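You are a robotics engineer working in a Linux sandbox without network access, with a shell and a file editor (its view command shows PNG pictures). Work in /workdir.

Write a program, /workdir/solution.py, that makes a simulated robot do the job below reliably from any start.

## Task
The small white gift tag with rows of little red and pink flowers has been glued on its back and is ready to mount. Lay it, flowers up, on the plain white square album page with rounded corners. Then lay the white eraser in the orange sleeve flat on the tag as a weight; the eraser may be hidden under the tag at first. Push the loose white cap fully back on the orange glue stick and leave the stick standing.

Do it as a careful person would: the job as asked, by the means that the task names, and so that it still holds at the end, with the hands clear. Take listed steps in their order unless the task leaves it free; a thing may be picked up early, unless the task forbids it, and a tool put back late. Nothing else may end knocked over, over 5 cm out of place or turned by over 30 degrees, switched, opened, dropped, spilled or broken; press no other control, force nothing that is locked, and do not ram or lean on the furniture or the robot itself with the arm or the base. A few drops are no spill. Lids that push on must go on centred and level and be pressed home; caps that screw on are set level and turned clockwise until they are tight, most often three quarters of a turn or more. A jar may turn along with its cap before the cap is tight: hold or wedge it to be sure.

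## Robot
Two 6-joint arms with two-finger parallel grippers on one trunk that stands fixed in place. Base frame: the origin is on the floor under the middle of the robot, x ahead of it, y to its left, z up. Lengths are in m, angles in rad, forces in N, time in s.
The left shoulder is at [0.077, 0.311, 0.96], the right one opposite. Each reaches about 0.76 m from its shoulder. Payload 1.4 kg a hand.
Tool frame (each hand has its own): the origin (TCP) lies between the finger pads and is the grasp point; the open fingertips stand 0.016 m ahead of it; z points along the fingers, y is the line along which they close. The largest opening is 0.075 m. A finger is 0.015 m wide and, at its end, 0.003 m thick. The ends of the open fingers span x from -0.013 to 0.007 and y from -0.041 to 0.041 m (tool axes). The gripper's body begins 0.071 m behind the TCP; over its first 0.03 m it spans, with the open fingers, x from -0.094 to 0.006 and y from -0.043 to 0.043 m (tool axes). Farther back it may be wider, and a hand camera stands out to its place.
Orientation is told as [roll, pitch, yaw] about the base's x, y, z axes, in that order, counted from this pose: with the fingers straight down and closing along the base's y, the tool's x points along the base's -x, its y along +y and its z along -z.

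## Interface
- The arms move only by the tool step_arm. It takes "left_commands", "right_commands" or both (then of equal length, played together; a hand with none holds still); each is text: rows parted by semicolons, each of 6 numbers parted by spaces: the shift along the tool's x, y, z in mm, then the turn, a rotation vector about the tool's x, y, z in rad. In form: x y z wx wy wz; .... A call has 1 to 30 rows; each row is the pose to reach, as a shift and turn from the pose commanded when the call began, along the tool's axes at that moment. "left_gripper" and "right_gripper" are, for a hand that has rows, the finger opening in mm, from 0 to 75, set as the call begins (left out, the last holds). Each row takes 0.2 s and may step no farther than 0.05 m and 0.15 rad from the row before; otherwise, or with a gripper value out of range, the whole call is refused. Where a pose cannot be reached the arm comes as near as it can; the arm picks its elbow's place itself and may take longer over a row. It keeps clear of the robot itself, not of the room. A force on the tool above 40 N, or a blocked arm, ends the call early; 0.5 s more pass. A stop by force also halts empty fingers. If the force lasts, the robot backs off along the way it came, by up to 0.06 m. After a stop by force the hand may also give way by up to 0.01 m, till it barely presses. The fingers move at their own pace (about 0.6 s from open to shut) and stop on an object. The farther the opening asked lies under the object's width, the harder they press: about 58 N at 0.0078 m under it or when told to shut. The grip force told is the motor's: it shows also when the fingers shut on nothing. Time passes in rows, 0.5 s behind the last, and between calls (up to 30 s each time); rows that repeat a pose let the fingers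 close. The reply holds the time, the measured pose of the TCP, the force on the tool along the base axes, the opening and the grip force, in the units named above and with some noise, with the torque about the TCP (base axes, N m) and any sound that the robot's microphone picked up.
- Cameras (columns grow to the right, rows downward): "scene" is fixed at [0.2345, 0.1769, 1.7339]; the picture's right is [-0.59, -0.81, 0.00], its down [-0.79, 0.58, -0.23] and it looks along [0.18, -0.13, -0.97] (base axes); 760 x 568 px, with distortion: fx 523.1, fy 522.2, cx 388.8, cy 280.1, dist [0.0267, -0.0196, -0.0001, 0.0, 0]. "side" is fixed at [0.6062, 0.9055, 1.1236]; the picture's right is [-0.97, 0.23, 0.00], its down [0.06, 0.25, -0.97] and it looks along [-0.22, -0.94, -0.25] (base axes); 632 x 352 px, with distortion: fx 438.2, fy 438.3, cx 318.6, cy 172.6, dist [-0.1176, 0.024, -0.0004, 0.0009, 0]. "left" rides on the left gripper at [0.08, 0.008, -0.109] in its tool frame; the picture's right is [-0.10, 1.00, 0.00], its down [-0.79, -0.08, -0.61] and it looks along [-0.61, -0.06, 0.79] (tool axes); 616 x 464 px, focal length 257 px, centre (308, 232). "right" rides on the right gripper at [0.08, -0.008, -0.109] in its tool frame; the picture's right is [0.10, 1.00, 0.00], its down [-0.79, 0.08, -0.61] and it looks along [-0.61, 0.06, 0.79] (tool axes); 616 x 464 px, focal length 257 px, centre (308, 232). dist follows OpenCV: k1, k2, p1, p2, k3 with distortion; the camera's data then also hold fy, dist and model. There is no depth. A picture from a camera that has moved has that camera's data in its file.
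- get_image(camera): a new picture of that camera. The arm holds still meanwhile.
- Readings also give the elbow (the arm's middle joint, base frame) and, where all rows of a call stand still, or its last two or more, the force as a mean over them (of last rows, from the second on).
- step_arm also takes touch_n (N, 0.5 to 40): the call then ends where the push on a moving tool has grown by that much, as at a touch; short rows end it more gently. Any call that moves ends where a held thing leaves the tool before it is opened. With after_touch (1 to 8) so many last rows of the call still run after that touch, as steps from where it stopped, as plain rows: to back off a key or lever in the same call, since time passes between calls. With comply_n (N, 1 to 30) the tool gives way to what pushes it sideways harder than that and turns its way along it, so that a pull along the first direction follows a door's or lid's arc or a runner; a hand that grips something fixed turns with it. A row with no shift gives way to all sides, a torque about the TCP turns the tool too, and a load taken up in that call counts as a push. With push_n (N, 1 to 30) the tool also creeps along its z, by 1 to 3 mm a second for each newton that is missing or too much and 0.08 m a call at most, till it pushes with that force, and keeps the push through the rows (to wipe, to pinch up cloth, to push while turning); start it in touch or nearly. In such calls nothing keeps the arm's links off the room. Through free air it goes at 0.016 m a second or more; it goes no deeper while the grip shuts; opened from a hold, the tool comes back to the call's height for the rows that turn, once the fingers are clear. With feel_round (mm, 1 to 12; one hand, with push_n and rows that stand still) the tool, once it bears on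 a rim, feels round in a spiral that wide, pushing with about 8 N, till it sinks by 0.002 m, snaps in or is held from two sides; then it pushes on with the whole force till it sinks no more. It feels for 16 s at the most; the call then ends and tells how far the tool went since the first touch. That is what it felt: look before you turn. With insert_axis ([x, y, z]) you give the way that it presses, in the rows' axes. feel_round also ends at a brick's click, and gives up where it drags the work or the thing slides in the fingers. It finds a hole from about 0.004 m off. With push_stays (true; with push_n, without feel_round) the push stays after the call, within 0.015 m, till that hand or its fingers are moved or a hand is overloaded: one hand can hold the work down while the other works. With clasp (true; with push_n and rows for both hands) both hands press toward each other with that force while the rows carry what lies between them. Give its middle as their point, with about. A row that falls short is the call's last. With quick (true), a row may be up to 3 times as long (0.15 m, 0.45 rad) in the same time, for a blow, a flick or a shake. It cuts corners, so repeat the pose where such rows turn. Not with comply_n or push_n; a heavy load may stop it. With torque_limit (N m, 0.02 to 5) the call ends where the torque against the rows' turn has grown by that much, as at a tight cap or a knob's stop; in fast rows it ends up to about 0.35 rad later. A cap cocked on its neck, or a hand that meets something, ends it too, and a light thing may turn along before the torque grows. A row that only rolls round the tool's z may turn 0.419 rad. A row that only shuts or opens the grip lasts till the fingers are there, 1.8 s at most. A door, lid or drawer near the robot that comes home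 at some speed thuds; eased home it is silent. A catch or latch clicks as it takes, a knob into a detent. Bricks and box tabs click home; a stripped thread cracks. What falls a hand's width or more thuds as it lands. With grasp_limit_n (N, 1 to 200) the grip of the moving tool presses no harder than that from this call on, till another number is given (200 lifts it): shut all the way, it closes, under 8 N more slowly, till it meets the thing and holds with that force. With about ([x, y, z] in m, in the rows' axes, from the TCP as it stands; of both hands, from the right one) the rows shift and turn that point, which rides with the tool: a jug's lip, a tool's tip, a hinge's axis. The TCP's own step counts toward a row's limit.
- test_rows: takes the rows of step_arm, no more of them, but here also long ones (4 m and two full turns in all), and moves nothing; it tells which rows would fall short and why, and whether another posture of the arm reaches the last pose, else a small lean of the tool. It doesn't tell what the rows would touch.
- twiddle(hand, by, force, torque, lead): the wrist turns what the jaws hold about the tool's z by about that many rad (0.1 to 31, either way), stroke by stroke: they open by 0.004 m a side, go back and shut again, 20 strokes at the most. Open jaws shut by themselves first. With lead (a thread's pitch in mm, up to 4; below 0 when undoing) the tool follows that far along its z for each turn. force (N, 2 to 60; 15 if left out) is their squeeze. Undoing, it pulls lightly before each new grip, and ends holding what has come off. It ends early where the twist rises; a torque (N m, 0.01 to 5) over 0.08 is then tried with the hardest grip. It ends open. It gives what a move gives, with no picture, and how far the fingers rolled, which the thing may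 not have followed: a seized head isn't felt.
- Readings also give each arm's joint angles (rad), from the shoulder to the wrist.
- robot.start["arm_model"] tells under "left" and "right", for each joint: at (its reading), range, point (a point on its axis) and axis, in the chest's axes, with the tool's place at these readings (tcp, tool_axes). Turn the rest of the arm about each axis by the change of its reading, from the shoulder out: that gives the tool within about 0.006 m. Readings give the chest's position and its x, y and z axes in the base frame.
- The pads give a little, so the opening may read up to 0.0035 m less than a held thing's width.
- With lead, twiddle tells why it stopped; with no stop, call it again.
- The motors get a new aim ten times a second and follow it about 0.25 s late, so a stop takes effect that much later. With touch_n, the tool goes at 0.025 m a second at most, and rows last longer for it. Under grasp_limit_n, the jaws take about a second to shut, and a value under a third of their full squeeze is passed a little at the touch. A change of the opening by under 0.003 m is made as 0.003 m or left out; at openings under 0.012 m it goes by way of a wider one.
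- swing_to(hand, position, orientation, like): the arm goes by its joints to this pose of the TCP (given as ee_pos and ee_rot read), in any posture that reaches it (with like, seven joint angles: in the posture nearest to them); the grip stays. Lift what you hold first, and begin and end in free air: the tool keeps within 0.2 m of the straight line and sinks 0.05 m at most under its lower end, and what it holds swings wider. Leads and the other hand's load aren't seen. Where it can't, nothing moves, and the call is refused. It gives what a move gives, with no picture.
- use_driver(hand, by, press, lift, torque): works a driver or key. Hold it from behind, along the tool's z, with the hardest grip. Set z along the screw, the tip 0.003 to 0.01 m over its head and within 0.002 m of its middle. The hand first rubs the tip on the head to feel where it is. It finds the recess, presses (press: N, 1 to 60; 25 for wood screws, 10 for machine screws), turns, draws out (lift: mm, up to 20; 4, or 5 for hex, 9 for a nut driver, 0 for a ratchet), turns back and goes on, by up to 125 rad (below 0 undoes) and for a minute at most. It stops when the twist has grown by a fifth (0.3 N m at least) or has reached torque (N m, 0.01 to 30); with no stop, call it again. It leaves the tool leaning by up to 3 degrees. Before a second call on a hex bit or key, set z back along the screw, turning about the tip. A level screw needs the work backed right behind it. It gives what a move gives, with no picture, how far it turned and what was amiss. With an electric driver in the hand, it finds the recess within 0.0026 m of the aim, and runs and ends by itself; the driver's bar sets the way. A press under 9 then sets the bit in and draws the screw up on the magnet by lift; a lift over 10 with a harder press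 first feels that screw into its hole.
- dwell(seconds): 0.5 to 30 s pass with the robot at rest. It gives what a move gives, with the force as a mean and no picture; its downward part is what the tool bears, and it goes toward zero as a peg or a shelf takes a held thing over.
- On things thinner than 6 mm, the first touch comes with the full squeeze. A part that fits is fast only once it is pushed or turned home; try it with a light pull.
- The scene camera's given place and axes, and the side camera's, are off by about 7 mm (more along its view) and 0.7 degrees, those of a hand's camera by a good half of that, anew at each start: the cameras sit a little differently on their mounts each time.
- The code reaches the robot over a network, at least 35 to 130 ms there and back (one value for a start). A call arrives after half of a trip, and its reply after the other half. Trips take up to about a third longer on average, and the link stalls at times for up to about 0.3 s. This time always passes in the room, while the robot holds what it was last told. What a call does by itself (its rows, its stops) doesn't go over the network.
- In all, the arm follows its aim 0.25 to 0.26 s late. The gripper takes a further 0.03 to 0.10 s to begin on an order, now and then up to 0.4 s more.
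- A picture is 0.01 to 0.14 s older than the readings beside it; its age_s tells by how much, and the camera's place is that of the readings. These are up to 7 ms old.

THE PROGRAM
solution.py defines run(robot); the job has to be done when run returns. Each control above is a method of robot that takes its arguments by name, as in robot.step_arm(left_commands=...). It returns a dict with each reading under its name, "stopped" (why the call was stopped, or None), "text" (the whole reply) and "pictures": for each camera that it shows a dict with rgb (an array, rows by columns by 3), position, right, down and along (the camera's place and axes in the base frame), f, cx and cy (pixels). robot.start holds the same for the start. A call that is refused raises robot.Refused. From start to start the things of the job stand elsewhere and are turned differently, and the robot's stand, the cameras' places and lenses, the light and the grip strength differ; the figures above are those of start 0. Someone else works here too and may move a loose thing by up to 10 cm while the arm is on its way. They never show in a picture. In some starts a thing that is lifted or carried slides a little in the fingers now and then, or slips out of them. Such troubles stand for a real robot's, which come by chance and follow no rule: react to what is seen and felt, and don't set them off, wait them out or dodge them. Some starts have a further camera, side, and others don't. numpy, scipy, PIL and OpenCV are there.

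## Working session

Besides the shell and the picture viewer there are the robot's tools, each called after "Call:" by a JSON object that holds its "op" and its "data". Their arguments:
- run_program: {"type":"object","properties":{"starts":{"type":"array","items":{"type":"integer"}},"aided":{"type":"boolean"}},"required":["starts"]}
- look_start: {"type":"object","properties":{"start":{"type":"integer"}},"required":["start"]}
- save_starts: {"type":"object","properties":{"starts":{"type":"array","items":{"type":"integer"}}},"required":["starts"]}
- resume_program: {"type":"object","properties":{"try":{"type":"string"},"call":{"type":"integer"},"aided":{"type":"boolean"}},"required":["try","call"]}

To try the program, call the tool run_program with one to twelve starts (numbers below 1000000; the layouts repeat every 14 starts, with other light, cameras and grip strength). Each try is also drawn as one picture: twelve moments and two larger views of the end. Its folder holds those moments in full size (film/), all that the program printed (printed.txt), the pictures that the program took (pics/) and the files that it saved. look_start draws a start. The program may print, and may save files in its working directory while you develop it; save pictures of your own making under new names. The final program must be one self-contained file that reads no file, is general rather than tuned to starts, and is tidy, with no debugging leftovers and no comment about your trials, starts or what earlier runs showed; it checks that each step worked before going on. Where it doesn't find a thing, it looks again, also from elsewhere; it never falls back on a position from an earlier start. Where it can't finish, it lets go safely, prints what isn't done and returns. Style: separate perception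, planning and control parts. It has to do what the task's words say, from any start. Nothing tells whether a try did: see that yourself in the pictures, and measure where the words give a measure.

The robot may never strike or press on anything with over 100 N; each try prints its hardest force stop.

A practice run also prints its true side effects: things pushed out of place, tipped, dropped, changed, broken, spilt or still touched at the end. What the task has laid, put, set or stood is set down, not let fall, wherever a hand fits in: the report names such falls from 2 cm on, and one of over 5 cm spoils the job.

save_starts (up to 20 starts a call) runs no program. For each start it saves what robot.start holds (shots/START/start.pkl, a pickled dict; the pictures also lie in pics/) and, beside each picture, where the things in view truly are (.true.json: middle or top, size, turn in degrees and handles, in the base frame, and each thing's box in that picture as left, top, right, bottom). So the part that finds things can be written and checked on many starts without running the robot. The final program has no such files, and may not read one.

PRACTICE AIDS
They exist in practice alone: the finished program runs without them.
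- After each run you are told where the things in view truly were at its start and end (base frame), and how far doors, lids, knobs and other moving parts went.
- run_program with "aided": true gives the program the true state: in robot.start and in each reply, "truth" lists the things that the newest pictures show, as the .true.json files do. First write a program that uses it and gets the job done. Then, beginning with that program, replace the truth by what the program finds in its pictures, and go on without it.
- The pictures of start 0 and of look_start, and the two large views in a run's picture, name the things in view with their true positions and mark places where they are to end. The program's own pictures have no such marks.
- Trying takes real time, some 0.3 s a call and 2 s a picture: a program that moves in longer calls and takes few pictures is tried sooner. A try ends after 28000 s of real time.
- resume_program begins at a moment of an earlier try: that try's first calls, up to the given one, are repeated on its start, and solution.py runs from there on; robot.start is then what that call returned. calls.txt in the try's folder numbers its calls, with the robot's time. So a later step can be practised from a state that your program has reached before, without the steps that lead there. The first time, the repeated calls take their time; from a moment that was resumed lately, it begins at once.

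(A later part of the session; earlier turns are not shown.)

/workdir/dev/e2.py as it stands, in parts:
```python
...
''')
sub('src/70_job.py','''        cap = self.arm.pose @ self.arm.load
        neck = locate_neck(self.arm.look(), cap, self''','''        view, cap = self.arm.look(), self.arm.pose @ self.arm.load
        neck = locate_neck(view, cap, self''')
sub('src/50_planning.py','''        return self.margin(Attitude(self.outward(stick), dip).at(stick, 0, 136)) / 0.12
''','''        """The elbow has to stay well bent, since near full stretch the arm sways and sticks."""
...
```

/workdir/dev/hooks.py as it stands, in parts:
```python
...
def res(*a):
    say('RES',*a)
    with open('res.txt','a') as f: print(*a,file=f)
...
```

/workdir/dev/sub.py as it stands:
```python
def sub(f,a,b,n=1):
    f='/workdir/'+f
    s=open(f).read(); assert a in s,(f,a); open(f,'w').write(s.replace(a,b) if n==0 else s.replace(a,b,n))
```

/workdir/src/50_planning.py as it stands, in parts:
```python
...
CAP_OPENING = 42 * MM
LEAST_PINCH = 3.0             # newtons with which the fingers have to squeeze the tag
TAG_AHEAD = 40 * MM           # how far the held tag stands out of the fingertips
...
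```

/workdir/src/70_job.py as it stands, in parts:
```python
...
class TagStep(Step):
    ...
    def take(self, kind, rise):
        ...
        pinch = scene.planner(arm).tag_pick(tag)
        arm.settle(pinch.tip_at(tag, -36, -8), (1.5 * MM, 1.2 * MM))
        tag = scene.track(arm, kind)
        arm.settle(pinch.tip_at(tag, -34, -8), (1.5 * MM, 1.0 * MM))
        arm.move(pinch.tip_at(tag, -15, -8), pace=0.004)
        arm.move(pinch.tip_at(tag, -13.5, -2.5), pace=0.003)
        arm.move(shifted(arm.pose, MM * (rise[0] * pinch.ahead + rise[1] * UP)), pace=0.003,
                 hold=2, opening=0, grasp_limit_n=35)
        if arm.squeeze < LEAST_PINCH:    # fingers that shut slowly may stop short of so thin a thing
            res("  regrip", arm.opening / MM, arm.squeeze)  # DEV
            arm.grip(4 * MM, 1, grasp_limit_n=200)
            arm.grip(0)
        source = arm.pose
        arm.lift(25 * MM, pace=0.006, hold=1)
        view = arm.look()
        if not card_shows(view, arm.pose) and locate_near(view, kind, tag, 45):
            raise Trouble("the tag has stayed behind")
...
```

Call:
{"op": "run_program", "data": {"starts": [320,321,322,323,324,325,326,327,328,329,330,331], "aided": true}}

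```text
start 320: the program ran to its end; ended at 49 s after 43 calls; force stops 0; side effects: none; picture: runs/086_start320/film.png
truly, at the start (base frame, m): floral tag middle [0.549, 0.21, 0.772], turned -90.0 degrees; album page middle [0.674, -0.007, 0.76], turned -150.0 degrees; eraser middle [0.55, 0.21, 0.766], turned -90.0 degrees; glue stick middle [0.543, -0.143, 0.803], turned -72.0 degrees; glue stick cap middle [0.49, -0.2, 0.777], turned -90.0 degrees; glue core middle [0.543, -0.143, 0.823], slid to -0.0 (shut 0.0, open 0.012); glue stick knob middle [0.543, -0.143, 0.764], turned to -0.0 degrees (shut 0.0, open 720.0)
truly, at the end (base frame, m): floral tag middle [0.68, -0.012, 0.761], turned -139.0 degrees; album page middle [0.674, -0.007, 0.76], turned -150.0 degrees; eraser middle [0.55, 0.21, 0.766], turned -90.0 degrees; glue stick middle [0.543, -0.143, 0.803], turned -72.0 degrees; glue stick cap middle [0.49, -0.2, 0.777], turned -90.0 degrees
truly, parts that move: glue core slides from 0 (shut) to 12 (open) mm: -0 at the start, -0 to -0 on the way, -0 at the end; glue stick knob turns from 0 (shut) to 720 (open) degrees: -0 at the start, -0 to -0 on the way, -0 at the end; tag end turns from 0 (shut) to 80 (open) degrees: 0 at the start, 0 to 0 on the way, 0 at the end; clip jaw turns from 0 (shut) to 32 (open) degrees: 2 at the start, 2 to 2 on the way, 2 at the end; tin lid turns from 0 (shut) to 115 (open) degrees: -0 at the start, -0 to -0 on the way, -0 at the end; tag end turns from 0 (shut) to 80 (open) degrees: 0 at the start, 0 to 0 on the way, 0 at the end; booklet cover turns from 0 (shut) to 178 (open) degrees: -0 at the start, -0 to -0 on the way, -0 at the end; tag end turns from 0 (shut) to 80 (open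) degrees: -0 at the start, -0 to -0 on the way, -0 at the end

start 321: the program ran to its end; ended at 45 s after 41 calls; force stops 0; side effects: none; picture: runs/086_start321/film.png
truly, at the start (base frame, m): floral tag middle [0.499, 0.21, 0.772], turned -90.0 degrees; album page middle [0.559, 0.062, 0.76], turned -159.0 degrees; eraser middle [0.5, 0.21, 0.766], turned -90.0 degrees; glue stick middle [0.61, -0.207, 0.803], turned -128.0 degrees; glue stick cap middle [0.44, -0.2, 0.777], turned -90.0 degrees; glue core middle [0.61, -0.207, 0.823], slid to -0.0 (shut 0.0, open 0.012); glue stick knob middle [0.61, -0.207, 0.764], turned to -0.0 degrees (shut 0.0, open 720.0)
truly, at the end (base frame, m): floral tag middle [0.567, 0.07, 0.761], turned -70.0 degrees; album page middle [0.56, 0.062, 0.76], turned -159.0 degrees; eraser middle [0.5, 0.21, 0.766], turned -90.0 degrees; glue stick middle [0.61, -0.207, 0.803], turned -128.0 degrees; glue stick cap middle [0.44, -0.2, 0.777], turned -90.0 degrees
truly, parts that move: glue core slides from 0 (shut) to 12 (open) mm: -0 at the start, -0 to -0 on the way, -0 at the end; glue stick knob turns from 0 (shut) to 720 (open) degrees: -0 at the start, -0 to -0 on the way, -0 at the end; clip jaw turns from 0 (shut) to 32 (open) degrees: 2 at the start, 2 to 2 on the way, 2 at the end; tag end turns from 0 (shut) to 80 (open) degrees: 0 at the start, 0 to 0 on the way, 0 at the end; tin lid turns from 0 (shut) to 115 (open) degrees: -0 at the start, -0 to -0 on the way, -0 at the end; booklet cover turns from 0 (shut) to 178 (open) degrees: -0 at the start, -0 to -0 on the way, -0 at the end; tag end turns from 0 (shut) to 80 (open) degrees: -0 at the start, -0 to -0 on the way,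 -0 at the end; tag end turns from 0 (shut) to 80 (open) degrees: 0 at the start, 0 to 0 on the way, 0 at the end

start 322: the program ran to its end; ended at 43 s after 40 calls; force stops 0; side effects: none; picture: runs/086_start322/film.png
truly, at the start (base frame, m): floral tag middle [0.549, 0.26, 0.772], turned -90.0 degrees; album page middle [0.501, -0.004, 0.76], turned -84.0 degrees; eraser middle [0.55, 0.26, 0.766], turned -90.0 degrees; glue stick middle [0.564, -0.086, 0.803], turned 30.0 degrees; glue stick cap middle [0.49, -0.15, 0.777], turned -90.0 degrees; glue core middle [0.564, -0.086, 0.823], slid to -0.0 (shut 0.0, open 0.012); glue stick knob middle [0.564, -0.086, 0.764], turned to -0.0 degrees (shut 0.0, open 720.0)
truly, at the end (base frame, m): floral tag middle [0.511, -0.001, 0.761], turned -86.0 degrees; album page middle [0.501, -0.005, 0.76], turned -84.0 degrees; eraser middle [0.551, 0.26, 0.766], turned -90.0 degrees; glue stick middle [0.564, -0.086, 0.803], turned 30.0 degrees; glue stick cap middle [0.49, -0.15, 0.777], turned -90.0 degrees
truly, parts that move: glue core slides from 0 (shut) to 12 (open) mm: -0 at the start, -0 to -0 on the way, -0 at the end; glue stick knob turns from 0 (shut) to 720 (open) degrees: -0 at the start, -0 to -0 on the way, -0 at the end; tag end turns from 0 (shut) to 80 (open) degrees: 0 at the start, 0 to 0 on the way, 0 at the end; clip jaw turns from 0 (shut) to 32 (open) degrees: 2 at the start, 2 to 2 on the way, 2 at the end; tin lid turns from 0 (shut) to 115 (open) degrees: -0 at the start, -0 to -0 on the way, -0 at the end; booklet cover turns from 0 (shut) to 178 (open) degrees: -0 at the start, -0 to -0 on the way, -0 at the end; tag end turns from 0 (shut) to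 80 (open) degrees: -0 at the start, -0 to -0 on the way, -0 at the end; tag end turns from 0 (shut) to 80 (open) degrees: 0 at the start, 0 to 0 on the way, 0 at the end

start 323: the program ran to its end; ended at 49 s after 40 calls; force stops 0; side effects: none; picture: runs/086_start323/film.png
truly, at the start (base frame, m): floral tag middle [0.499, 0.26, 0.772], turned -90.0 degrees; album page middle [0.464, -0.014, 0.76], turned -2.0 degrees; eraser middle [0.5, 0.26, 0.766], turned -90.0 degrees; glue stick middle [0.477, -0.237, 0.803], turned -41.0 degrees; glue core middle [0.477, -0.237, 0.823], slid to -0.0 (shut 0.0, open 0.012); glue stick cap middle [0.44, -0.15, 0.777], turned -90.0 degrees; glue stick knob middle [0.477, -0.237, 0.764], turned to -0.0 degrees (shut 0.0, open 720.0)
truly, at the end (base frame, m): floral tag middle [0.469, -0.014, 0.761], turned -91.0 degrees; album page middle [0.464, -0.014, 0.76], turned -2.0 degrees; eraser middle [0.499, 0.26, 0.766], turned -89.0 degrees; glue stick middle [0.477, -0.237, 0.803], turned -41.0 degrees; glue core middle [0.477, -0.237, 0.823], slid to -0.0 (shut 0.0, open 0.012); glue stick knob middle [0.477, -0.237, 0.764], turned to -0.0 degrees (shut 0.0, open 720.0); glue stick cap middle [0.44, -0.15, 0.777], turned -90.0 degrees
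truly, parts that move: glue core slides from 0 (shut) to 12 (open) mm: -0 at the start, -0 to -0 on the way, -0 at the end; glue stick knob turns from 0 (shut) to 720 (open) degrees: -0 at the start, -0 to -0 on the way, -0 at the end; tag end turns from 0 (shut) to 80 (open) degrees: 0 at the start, 0 to 0 on the way, 0 at the end; clip jaw turns from 0 (shut) to 32 (open) degrees: 2 at the start, 2 to 2 on the way, 2 at the end; tin lid turns from 0 (shut) to 115 (open) degrees: -0 at the start, -0 to -0 on the way, -0 at the end; booklet cover turns from 0 (shut) to 178 (open) degrees: -0 at the start, -0 to -0 on the way, -0 at the end; tag end turns from 0 (shut) to 80 (open) degrees: 0 at the start, 0 to 0 on the way, 0 at the end; tag end turns from 0 (shut) to 80 (open) degrees: -0 at the start, -0 to -0 on the way, -0 at the end

start 324: the program ran to its end; ended at 44 s after 41 calls; force stops 0; side effects: none; picture: runs/086_start324/film.png
truly, at the start (base frame, m): floral tag middle [0.499, 0.26, 0.772], turned -90.0 degrees; album page middle [0.594, 0.105, 0.76], turned 44.0 degrees; eraser middle [0.5, 0.26, 0.766], turned -90.0 degrees; glue stick middle [0.596, -0.162, 0.803], turned -56.0 degrees; glue stick cap middle [0.44, -0.15, 0.777], turned -90.0 degrees; glue core middle [0.596, -0.162, 0.823], slid to -0.0 (shut 0.0, open 0.012); glue stick knob middle [0.596, -0.162, 0.764], turned to -0.0 degrees (shut 0.0, open 720.0)
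truly, at the end (base frame, m): floral tag middle [0.601, 0.101, 0.761], turned -137.0 degrees; album page middle [0.594, 0.104, 0.76], turned 44.0 degrees; eraser middle [0.5, 0.26, 0.766], turned -90.0 degrees; glue stick middle [0.596, -0.162, 0.803], turned -56.0 degrees; glue stick cap middle [0.44, -0.15, 0.777], turned -90.0 degrees
truly, parts that move: glue core slides from 0 (shut) to 12 (open) mm: -0 at the start, -0 to -0 on the way, -0 at the end; glue stick knob turns from 0 (shut) to 720 (open) degrees: -0 at the start, -0 to -0 on the way, -0 at the end; clip jaw turns from 0 (shut) to 32 (open) degrees: 2 at the start, 2 to 2 on the way, 2 at the end; tag end turns from 0 (shut) to 80 (open) degrees: 0 at the start, 0 to 0 on the way, 0 at the end; tin lid turns from 0 (shut) to 115 (open) degrees: -0 at the start, -0 to -0 on the way, -0 at the end; booklet cover turns from 0 (shut) to 178 (open) degrees: -0 at the start, -0 to -0 on the way, -0 at the end; tag end turns from 0 (shut) to 80 (open) degrees: -0 at the start, -0 to -0 on the way, -0 at the end; tag end turns from 0 (shut) to 80 (open) degrees: 0 at the start, 0 to 0 on the way, 0 at the end

start 325: the program ran to its end; ended at 47 s after 41 calls; force stops 0; side effects: none; picture: runs/086_start325/film.png
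truly, at the start (base frame, m): floral tag middle [0.499, 0.26, 0.772], turned -90.0 degrees; album page middle [0.531, 0.076, 0.76], turned 136.0 degrees; eraser middle [0.5, 0.26, 0.766], turned -90.0 degrees; glue stick middle [0.544, -0.124, 0.803], turned -104.0 degrees; glue stick cap middle [0.44, -0.15, 0.777], turned -90.0 degrees; glue core middle [0.544, -0.124, 0.823], slid to -0.0 (shut 0.0, open 0.012); glue stick knob middle [0.544, -0.124, 0.764], turned to -0.0 degrees (shut 0.0, open 720.0)
truly, at the end (base frame, m): floral tag middle [0.538, 0.071, 0.761], turned -135.0 degrees; album page middle [0.531, 0.076, 0.76], turned 136.0 degrees; eraser middle [0.501, 0.26, 0.766], turned -90.0 degrees; glue stick middle [0.544, -0.124, 0.803], turned -104.0 degrees; glue stick cap middle [0.44, -0.15, 0.777], turned -90.0 degrees
truly, parts that move: glue core slides from 0 (shut) to 12 (open) mm: -0 at the start, -0 to -0 on the way, -0 at the end; glue stick knob turns from 0 (shut) to 720 (open) degrees: -0 at the start, -0 to -0 on the way, -0 at the end; clip jaw turns from 0 (shut) to 32 (open) degrees: 2 at the start, 2 to 2 on the way, 2 at the end; tag end turns from 0 (shut) to 80 (open) degrees: 0 at the start, 0 to 0 on the way, 0 at the end; tin lid turns from 0 (shut) to 115 (open) degrees: -0 at the start, -0 to -0 on the way, -0 at the end; booklet cover turns from 0 (shut) to 178 (open) degrees: -0 at the start, -0 to -0 on the way, -0 at the end; tag end turns from 0 (shut) to 80 (open) degrees: -0 at the start, -0 to -0 on the way, -0 at the end; tag end turns from 0 (shut) to 80 (open) degrees: 0 at the start, 0 to 0 on the way, 0 at the end

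start 326: the program ran to its end; ended at 53 s after 41 calls; force stops 0; side effects: none; picture: runs/086_start326/film.png
truly, at the start (base frame, m): floral tag middle [0.499, 0.21, 0.772], turned -90.0 degrees; album page middle [0.586, -0.077, 0.76], turned -80.0 degrees; eraser middle [0.5, 0.21, 0.766], turned -90.0 degrees; glue stick middle [0.453, -0.326, 0.803], turned -100.0 degrees; glue core middle [0.453, -0.326, 0.823], slid to -0.0 (shut 0.0, open 0.012); glue stick cap middle [0.44, -0.2, 0.777], turned -90.0 degrees; glue stick knob middle [0.453, -0.326, 0.764], turned to -0.0 degrees (shut 0.0, open 720.0)
truly, at the end (base frame, m): floral tag middle [0.597, -0.074, 0.761], turned -89.0 degrees; album page middle [0.588, -0.079, 0.76], turned -80.0 degrees; eraser middle [0.5, 0.21, 0.766], turned -90.0 degrees; glue stick middle [0.453, -0.326, 0.803], turned -100.0 degrees; glue core middle [0.453, -0.326, 0.823], slid to -0.0 (shut 0.0, open 0.012); glue stick knob middle [0.453, -0.326, 0.764], turned to -0.0 degrees (shut 0.0, open 720.0); glue stick cap middle [0.44, -0.2, 0.777], turned -90.0 degrees
truly, parts that move: glue core slides from 0 (shut) to 12 (open) mm: -0 at the start, -0 to -0 on the way, -0 at the end; glue stick knob turns from 0 (shut) to 720 (open) degrees: -0 at the start, -0 to -0 on the way, -0 at the end; clip jaw turns from 0 (shut) to 32 (open) degrees: 2 at the start, 2 to 2 on the way, 2 at the end; tag end turns from 0 (shut) to 80 (open) degrees: 0 at the start, 0 to 0 on the way, 0 at the end; tin lid turns from 0 (shut) to 115 (open) degrees: -0 at the start, -0 to -0 on the way, -0 at the end; booklet cover turns from 0 (shut) to 178 (open) degrees: -0 at the start, -0 to -0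 on the way, -0 at the end; tag end turns from 0 (shut) to 80 (open) degrees: -0 at the start, -0 to -0 on the way, -0 at the end

start 327: the program ran to its end; ended at 44 s after 41 calls; force stops 0; side effects: none; picture: runs/086_start327/film.png
truly, at the start (base frame, m): floral tag middle [0.499, 0.21, 0.772], turned -90.0 degrees; album page middle [0.452, 0.008, 0.76], turned 45.0 degrees; eraser middle [0.5, 0.21, 0.766], turned -90.0 degrees; glue stick middle [0.591, -0.196, 0.803], turned 0.0 degrees; glue stick cap middle [0.44, -0.2, 0.777], turned -90.0 degrees; glue core middle [0.591, -0.196, 0.823], slid to -0.0 (shut 0.0, open 0.012); glue stick knob middle [0.591, -0.196, 0.764], turned to -0.0 degrees (shut 0.0, open 720.0)
truly, at the end (base frame, m): floral tag middle [0.456, 0.001, 0.761], turned -136.0 degrees; album page middle [0.452, 0.008, 0.76], turned 45.0 degrees; eraser middle [0.5, 0.21, 0.766], turned -90.0 degrees; glue stick middle [0.591, -0.196, 0.803], turned 0.0 degrees; glue stick cap middle [0.44, -0.2, 0.777], turned -90.0 degrees
truly, parts that move: glue core slides from 0 (shut) to 12 (open) mm: -0 at the start, -0 to -0 on the way, -0 at the end; glue stick knob turns from 0 (shut) to 720 (open) degrees: -0 at the start, -0 to -0 on the way, -0 at the end; clip jaw turns from 0 (shut) to 32 (open) degrees: 2 at the start, 2 to 2 on the way, 2 at the end; tag end turns from 0 (shut) to 80 (open) degrees: 0 at the start, 0 to 0 on the way, 0 at the end; tin lid turns from 0 (shut) to 115 (open) degrees: -0 at the start, -0 to -0 on the way, -0 at the end; booklet cover turns from 0 (shut) to 178 (open) degrees: -0 at the start, -0 to -0 on the way, -0 at the end; tag end turns from 0 (shut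) to 80 (open) degrees: -0 at the start, -0 to -0 on the way, -0 at the end; tag end turns from 0 (shut) to 80 (open) degrees: 0 at the start, 0 to 0 on the way, 0 at the end

start 328: the program ran to its end; ended at 48 s after 42 calls; force stops 0; side effects: none; picture: runs/086_start328/film.png
truly, at the start (base frame, m): floral tag middle [0.499, 0.26, 0.772], turned -90.0 degrees; album page middle [0.531, -0.038, 0.76], turned 34.0 degrees; eraser middle [0.5, 0.26, 0.766], turned -90.0 degrees; glue stick middle [0.603, -0.134, 0.803], turned 88.0 degrees; glue stick cap middle [0.44, -0.15, 0.777], turned -90.0 degrees; glue core middle [0.603, -0.134, 0.823], slid to -0.0 (shut 0.0, open 0.012); glue stick knob middle [0.603, -0.134, 0.764], turned to -0.0 degrees (shut 0.0, open 720.0)
truly, at the end (base frame, m): floral tag middle [0.534, -0.046, 0.761], turned -147.0 degrees; album page middle [0.531, -0.038, 0.76], turned 34.0 degrees; eraser middle [0.5, 0.26, 0.766], turned -90.0 degrees; glue stick middle [0.603, -0.134, 0.803], turned 88.0 degrees; glue stick cap middle [0.44, -0.15, 0.777], turned -90.0 degrees
truly, parts that move: glue core slides from 0 (shut) to 12 (open) mm: -0 at the start, -0 to -0 on the way, -0 at the end; glue stick knob turns from 0 (shut) to 720 (open) degrees: -0 at the start, -0 to -0 on the way, -0 at the end; clip jaw turns from 0 (shut) to 32 (open) degrees: 2 at the start, 2 to 2 on the way, 2 at the end; tag end turns from 0 (shut) to 80 (open) degrees: 0 at the start, 0 to 0 on the way, 0 at the end; tin lid turns from 0 (shut) to 115 (open) degrees: -0 at the start, -0 to -0 on the way, -0 at the end; booklet cover turns from 0 (shut) to 178 (open) degrees: -0 at the start, -0 to -0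 on the way, -0 at the end; tag end turns from 0 (shut) to 80 (open) degrees: 0 at the start, 0 to 0 on the way, 0 at the end; tag end turns from 0 (shut) to 80 (open) degrees: -0 at the start, -0 to -0 on the way, -0 at the end

start 329: the program ran to its end; ended at 43 s after 39 calls; force stops 0; side effects: none; picture: runs/086_start329/film.png
truly, at the start (base frame, m): floral tag middle [0.499, 0.21, 0.772], turned -90.0 degrees; album page middle [0.446, 0.028, 0.76], turned 34.0 degrees; eraser middle [0.5, 0.21, 0.766], turned -90.0 degrees; glue stick middle [0.515, -0.344, 0.803], turned -141.0 degrees; glue stick cap middle [0.44, -0.2, 0.777], turned -90.0 degrees; glue core middle [0.515, -0.344, 0.823], slid to -0.0 (shut 0.0, open 0.012); glue stick knob middle [0.515, -0.344, 0.764], turned to -0.0 degrees (shut 0.0, open 720.0); plain gift tag middle [0.683, 0.415, 0.76], turned 121.0 degrees
truly, at the end (base frame, m): floral tag middle [0.449, 0.021, 0.761], turned -147.0 degrees; album page middle [0.446, 0.028, 0.76], turned 34.0 degrees; eraser middle [0.5, 0.21, 0.766], turned -90.0 degrees; glue stick middle [0.515, -0.344, 0.803], turned -141.0 degrees; glue core middle [0.515, -0.344, 0.823], slid to -0.0 (shut 0.0, open 0.012); glue stick knob middle [0.515, -0.344, 0.764], turned to -0.0 degrees (shut 0.0, open 720.0); glue stick cap middle [0.44, -0.2, 0.777], turned -90.0 degrees
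truly, parts that move: glue core slides from 0 (shut) to 12 (open) mm: -0 at the start, -0 to -0 on the way, -0 at the end; glue stick knob turns from 0 (shut) to 720 (open) degrees: -0 at the start, -0 to -0 on the way, -0 at the end; tag end turns from 0 (shut) to 80 (open) degrees: 0 at the start, 0 to 0 on the way, -0 at the end; clip jaw turns from 0 (shut) to 32 (open) degrees: 2 at the start, 2 to 2 on the way, 2 at the end; tin lid turns from 0 (shut) to 115 (open) degrees: -0 at the start, -0 to -0 on the way, -0 at the end; booklet cover turns from 0 (shut) to 178 (open) degrees: -0 at the start, -0 to -0 on the way, -0 at the end; tag end turns from 0 (shut) to 80 (open) degrees: 0 at the start, 0 to 0 on the way, 0 at the end; tag end turns from 0 (shut) to 80 (open) degrees: -0 at the start, -0 to -0 on the way, -0 at the end

start 330: the program ran to its end; ended at 46 s after 42 calls; force stops 0; side effects: none; picture: runs/086_start330/film.png
truly, at the start (base frame, m): floral tag middle [0.549, 0.21, 0.772], turned -90.0 degrees; album page middle [0.571, 0.095, 0.76], turned 118.0 degrees; eraser middle [0.55, 0.21, 0.766], turned -90.0 degrees; glue stick middle [0.464, -0.254, 0.803], turned 128.0 degrees; glue core middle [0.464, -0.254, 0.823], slid to -0.0 (shut 0.0, open 0.012); glue stick cap middle [0.49, -0.2, 0.777], turned -90.0 degrees; glue stick knob middle [0.464, -0.254, 0.764], turned to -0.0 degrees (shut 0.0, open 720.0)
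truly, at the end (base frame, m): floral tag middle [0.575, 0.102, 0.761], turned -66.0 degrees; album page middle [0.571, 0.095, 0.76], turned 118.0 degrees; eraser middle [0.55, 0.21, 0.766], turned -90.0 degrees; glue stick middle [0.464, -0.254, 0.803], turned 128.0 degrees; glue core middle [0.464, -0.254, 0.823], slid to -0.0 (shut 0.0, open 0.012); glue stick knob middle [0.464, -0.254, 0.764], turned to -0.0 degrees (shut 0.0, open 720.0); glue stick cap middle [0.49, -0.2, 0.777], turned -90.0 degrees
truly, parts that move: glue core slides from 0 (shut) to 12 (open) mm: -0 at the start, -0 to -0 on the way, -0 at the end; glue stick knob turns from 0 (shut) to 720 (open) degrees: -0 at the start, -0 to -0 on the way, -0 at the end; clip jaw turns from 0 (shut) to 32 (open) degrees: 2 at the start, 2 to 2 on the way, 2 at the end; tag end turns from 0 (shut) to 80 (open) degrees: 0 at the start, 0 to 0 on the way, 0 at the end; tin lid turns from 0 (shut) to 115 (open) degrees: -0 at the start, -0 to -0 on the way, -0 at the end; booklet cover turns from 0 (shut) to 178 (open) degrees: -0 at the start, -0 to -0 on the way, -0 at the end; tag end turns from 0 (shut) to 80 (open) degrees: -0 at the start, -0 to -0 on the way, -0 at the end; tag end turns from 0 (shut) to 80 (open) degrees: -0 at the start, -0 to -0 on the way, -0 at the end

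start 331: the program ran to its end; ended at 51 s after 47 calls; force stops 0; side effects: none; picture: runs/086_start331/film.png
truly, at the start (base frame, m): floral tag middle [0.449, 0.26, 0.772], turned -90.0 degrees; album page middle [0.499, 0.016, 0.76], turned 67.0 degrees; eraser middle [0.45, 0.26, 0.766], turned -90.0 degrees; glue stick middle [0.445, -0.126, 0.803], turned -148.0 degrees; glue core middle [0.445, -0.126, 0.823], slid to -0.0 (shut 0.0, open 0.012); glue stick cap middle [0.39, -0.15, 0.777], turned -90.0 degrees; glue stick knob middle [0.445, -0.126, 0.764], turned to -0.0 degrees (shut 0.0, open 720.0); plain gift tag middle [0.633, 0.465, 0.76], turned 121.0 degrees; tag end middle [0.656, 0.479, 0.76], turned to 0.0 degrees (shut 0.0, open 80.0)
truly, at the end (base frame, m): floral tag middle [0.507, 0.013, 0.761], turned -114.0 degrees; album page middle [0.499, 0.016, 0.76], turned 67.0 degrees; eraser middle [0.45, 0.26, 0.766], turned -90.0 degrees; glue stick middle [0.445, -0.126, 0.803], turned -148.0 degrees; glue stick cap middle [0.39, -0.15, 0.777], turned -90.0 degrees; glue core middle [0.445, -0.126, 0.823], slid to -0.0 (shut 0.0, open 0.012); plain gift tag middle [0.633, 0.465, 0.76], turned 121.0 degrees; rubber stamp middle [0.65, -0.46, 0.792], turned -80.0 degrees; glue stick knob middle [0.445, -0.126, 0.764], turned to -0.0 degrees (shut 0.0, open 720.0)
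truly, parts that move: glue core slides from 0 (shut) to 12 (open) mm: -0 at the start, -0 to -0 on the way, -0 at the end; glue stick knob turns from 0 (shut) to 720 (open) degrees: -0 at the start, -0 to -0 on the way, -0 at the end; tag end turns from 0 (shut) to 80 (open) degrees: 0 at the start, 0 to 0 on the way, 0 at the end; tag end turns from 0 (shut) to 80 (open) degrees: 0 at the start, 0 to 0 on the way, 0 at the end; clip jaw turns from 0 (shut) to 32 (open) degrees: 2 at the start, 2 to 2 on the way, 2 at the end; tin lid turns from 0 (shut) to 115 (open) degrees: -0 at the start, -0 to -0 on the way, -0 at the end; booklet cover turns from 0 (shut) to 178 (open) degrees: -0 at the start, -0 to -0 on the way, -0 at the end; tag end turns from 0 (shut) to 80 (open) degrees: -0 at the start, -0 to -0 on the way, -0 at the end
```

```bash
cd /workdir && grep -n "^TAG\b\|^PAGE\b\|^TAG =\|^PAGE =" -A2 src/20_shapes.py; cat > dev/tagoff.py <<'EOF'
import glob,re,sys,numpy as np
def stats(pats):
    out=[]
    for p in pats:
      for f in sorted(glob.glob('runs/%s_*/res.txt'%p)):
        for l in open(f):
            if l.startswith('END'):
                m=re.search(r'tag\[(-?\d+),(-?\d+),(-?\d+)\](-?\d+)/\S+ page\[(-?\d+),(-?\d+),(-?\d+)\](-?\d+)',l)
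                if not m: continue
                v=list(map(float,m.groups()))
                d=np.array(v[:2])-v[4:6]; a=np.radians(v[3])
                R=np.array([[np.cos(a),np.sin(a)],[-np.sin(a),np.cos(a)]])
                e=R@d
                out.append((e[0],e[1],abs((v[3]-v[7]+45)%90-45)))
    out=np.array(out)
    print(pats,len(out),'along',np.percentile(out[:,0],[0,10,50,90,100]).round(1),'across',np.percentile(out[:,1],[0,10,50,90,100]).round(1),'skew',np.percentile(out[:,2],[50,90,100]))
stats(['085','086']); stats(['071','072','074','078','080','081'])
EOF
python3 dev/tagoff.py; grep -h "TROUBLE\|regrip" runs/086_*/res.txt | cut -c1-100
```

```text
30:TAG = Card(closed([(25, -34), (25, 34), (-14, 34), (-25, 25), (-25, -25), (-14, -34)]), "red")
31:PAGE = Card([((40, -33), (40, 33)), ((35, 38), (-35, 38)),
32-             ((-40, 33), (-40, -33)), ((-35, -38), (35, -38))], "light")
33-TABLE_EDGE = Card([((0, 150), (0, -150))], "any")    # its x axis points into the table
['085', '086'] 13 along [-5.1 -4.8 -1.2  1.7  2. ] across [ 5.   6.6  8.3  9.3 10.3] skew [ 1.  8. 11.]
['071', '072', '074', '078', '080', '081'] 26 along [-13.4  -3.2  -0.8   0.7 286.6] across [ -9.1   0.6   2.    4.4 406.1] skew [ 1.  6. 38.]
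  regrip 0.0 55.2
  regrip 0.0 47.0
  regrip 0.4 5.2
  regrip 0.3 2.3
  regrip 0.6 0.0
  regrip 0.3 4.9
  regrip 0.0 52.7
  regrip 0.3 1.3
  regrip 0.0 49.8
  regrip 0.0 52.4
  regrip 0.0 8.6
  regrip 0.0 54.6
```

```bash
cd /workdir/dev && python3 - <<'EOF'
from sub import sub
sub('src/50_planning.py','LEAST_PINCH = 3.0 ','LEAST_PINCH = 1.0 ')
EOF
cd /workdir && rm -rf src_v10 && cp -r src src_v10 && ./mkfinal.sh; cat mkfinal.sh; wc -l solution.py; ./mk.sh; cat dev/sum.sh
```

```text
1866 lines; longer than 100: [1558]
used once: []
undefined: []
unused in outline {'eye'}
unused in outline {'eye'}
unused in back_off {'start_over'}
#!/bin/bash
# the final program: the sources without the lines that only serve development
cd /workdir; cat src/[0-9]*.py | grep -v '# DEV$' > solution.py; python3 -m py_compile solution.py && python3 dev/lint.py
1866 solution.py
#!/bin/bash
cd /workdir; R=$1
python3 dev/margins.py $R | cut -c1-130; grep -H "TROUBLE\|rests" runs/${R}_*/res.txt | cut -c6-200
for d in runs/${R}_*; do echo ${d##*start} $(grep -c "  seat" $d/res.txt) $(grep -m1 "  seat" $d/res.txt | cut -c7-28) $(grep "  seat" $d/res.txt | tail -1 | sed 's/.* z //') $(grep "^eraser" $d/res.txt | sed 's/.*true//' | cut -c1-40); done; cat runs/${R}_*/printed.txt | grep -v "^ " | cut -c1-200 | head
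```

Call:
{"op": "run_program", "data": {"starts": [332], "aided": true}}

```text
start 332: the program ran to its end; ended at 132 s after 123 calls; force stops 0; side effects: none; picture: runs/087_start332/film.png
truly, at the start (base frame, m): floral tag middle [0.499, 0.21, 0.772], turned -90.0 degrees; album page middle [0.482, -0.049, 0.76], turned 90.0 degrees; eraser middle [0.5, 0.21, 0.766], turned -90.0 degrees; glue stick middle [0.491, -0.258, 0.803], turned -103.0 degrees; glue core middle [0.491, -0.258, 0.823], slid to -0.0 (shut 0.0, open 0.012); glue stick cap middle [0.44, -0.2, 0.777], turned -90.0 degrees; glue stick knob middle [0.491, -0.258, 0.764], turned to -0.0 degrees (shut 0.0, open 720.0)
truly, at the end (base frame, m): floral tag middle [0.485, -0.045, 0.761], turned -89.0 degrees; album page middle [0.482, -0.049, 0.76], turned 90.0 degrees; eraser middle [0.486, -0.051, 0.767], turned -89.0 degrees; glue stick middle [0.489, -0.258, 0.803], turned -104.0 degrees; glue stick cap middle [0.489, -0.258, 0.841], turned -102.0 degrees; glue core middle [0.489, -0.258, 0.823], slid to 0.0 (shut 0.0, open 0.012); glue stick knob middle [0.489, -0.258, 0.764], turned to 0.0 degrees (shut 0.0, open 720.0)
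truly, parts that move: glue core slides from 0 (shut) to 12 (open) mm: -0 at the start, -0 to -0 on the way, 0 at the end; glue stick knob turns from 0 (shut) to 720 (open) degrees: -0 at the start, -0 to -0 on the way, 0 at the end; clip jaw turns from 0 (shut) to 32 (open) degrees: 2 at the start, 2 to 2 on the way, 2 at the end; tag end turns from 0 (shut) to 80 (open) degrees: 0 at the start, 0 to 0 on the way, 0 at the end; tin lid turns from 0 (shut) to 115 (open) degrees: -0 at the start, -0 to -0 on the way, -0 at the end; booklet cover turns from 0 (shut) to 178 (open) degrees: -0 at the start, -0 to -0 on the way, -0 at the end; tag end turns from 0 (shut) to 80 (open) degrees: 0 at the start, 0 to 0 on the way, 0 at the end; tag end turns from 0 (shut) to 80 (open) degrees: -0 at the start, -0 to -0 on the way, -0 at the end
```

```bash
cd /workdir/dev && python3 - <<'EOF'
from sub import sub
sub('src/70_job.py','''        if arm.squeeze < LEAST_PINCH:    # fingers that shut slowly may stop short of so thin a thing''','''        if arm.squeeze < LEAST_PINCH:    # slow fingers may stop short of so thin a thing''')
EOF
cd /workdir && ./mkfinal.sh && ./mk.sh
```

```text
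1866 lines; longer than 100: []
used once: []
undefined: []
unused in outline {'eye'}
unused in outline {'eye'}
unused in back_off {'start_over'}
```

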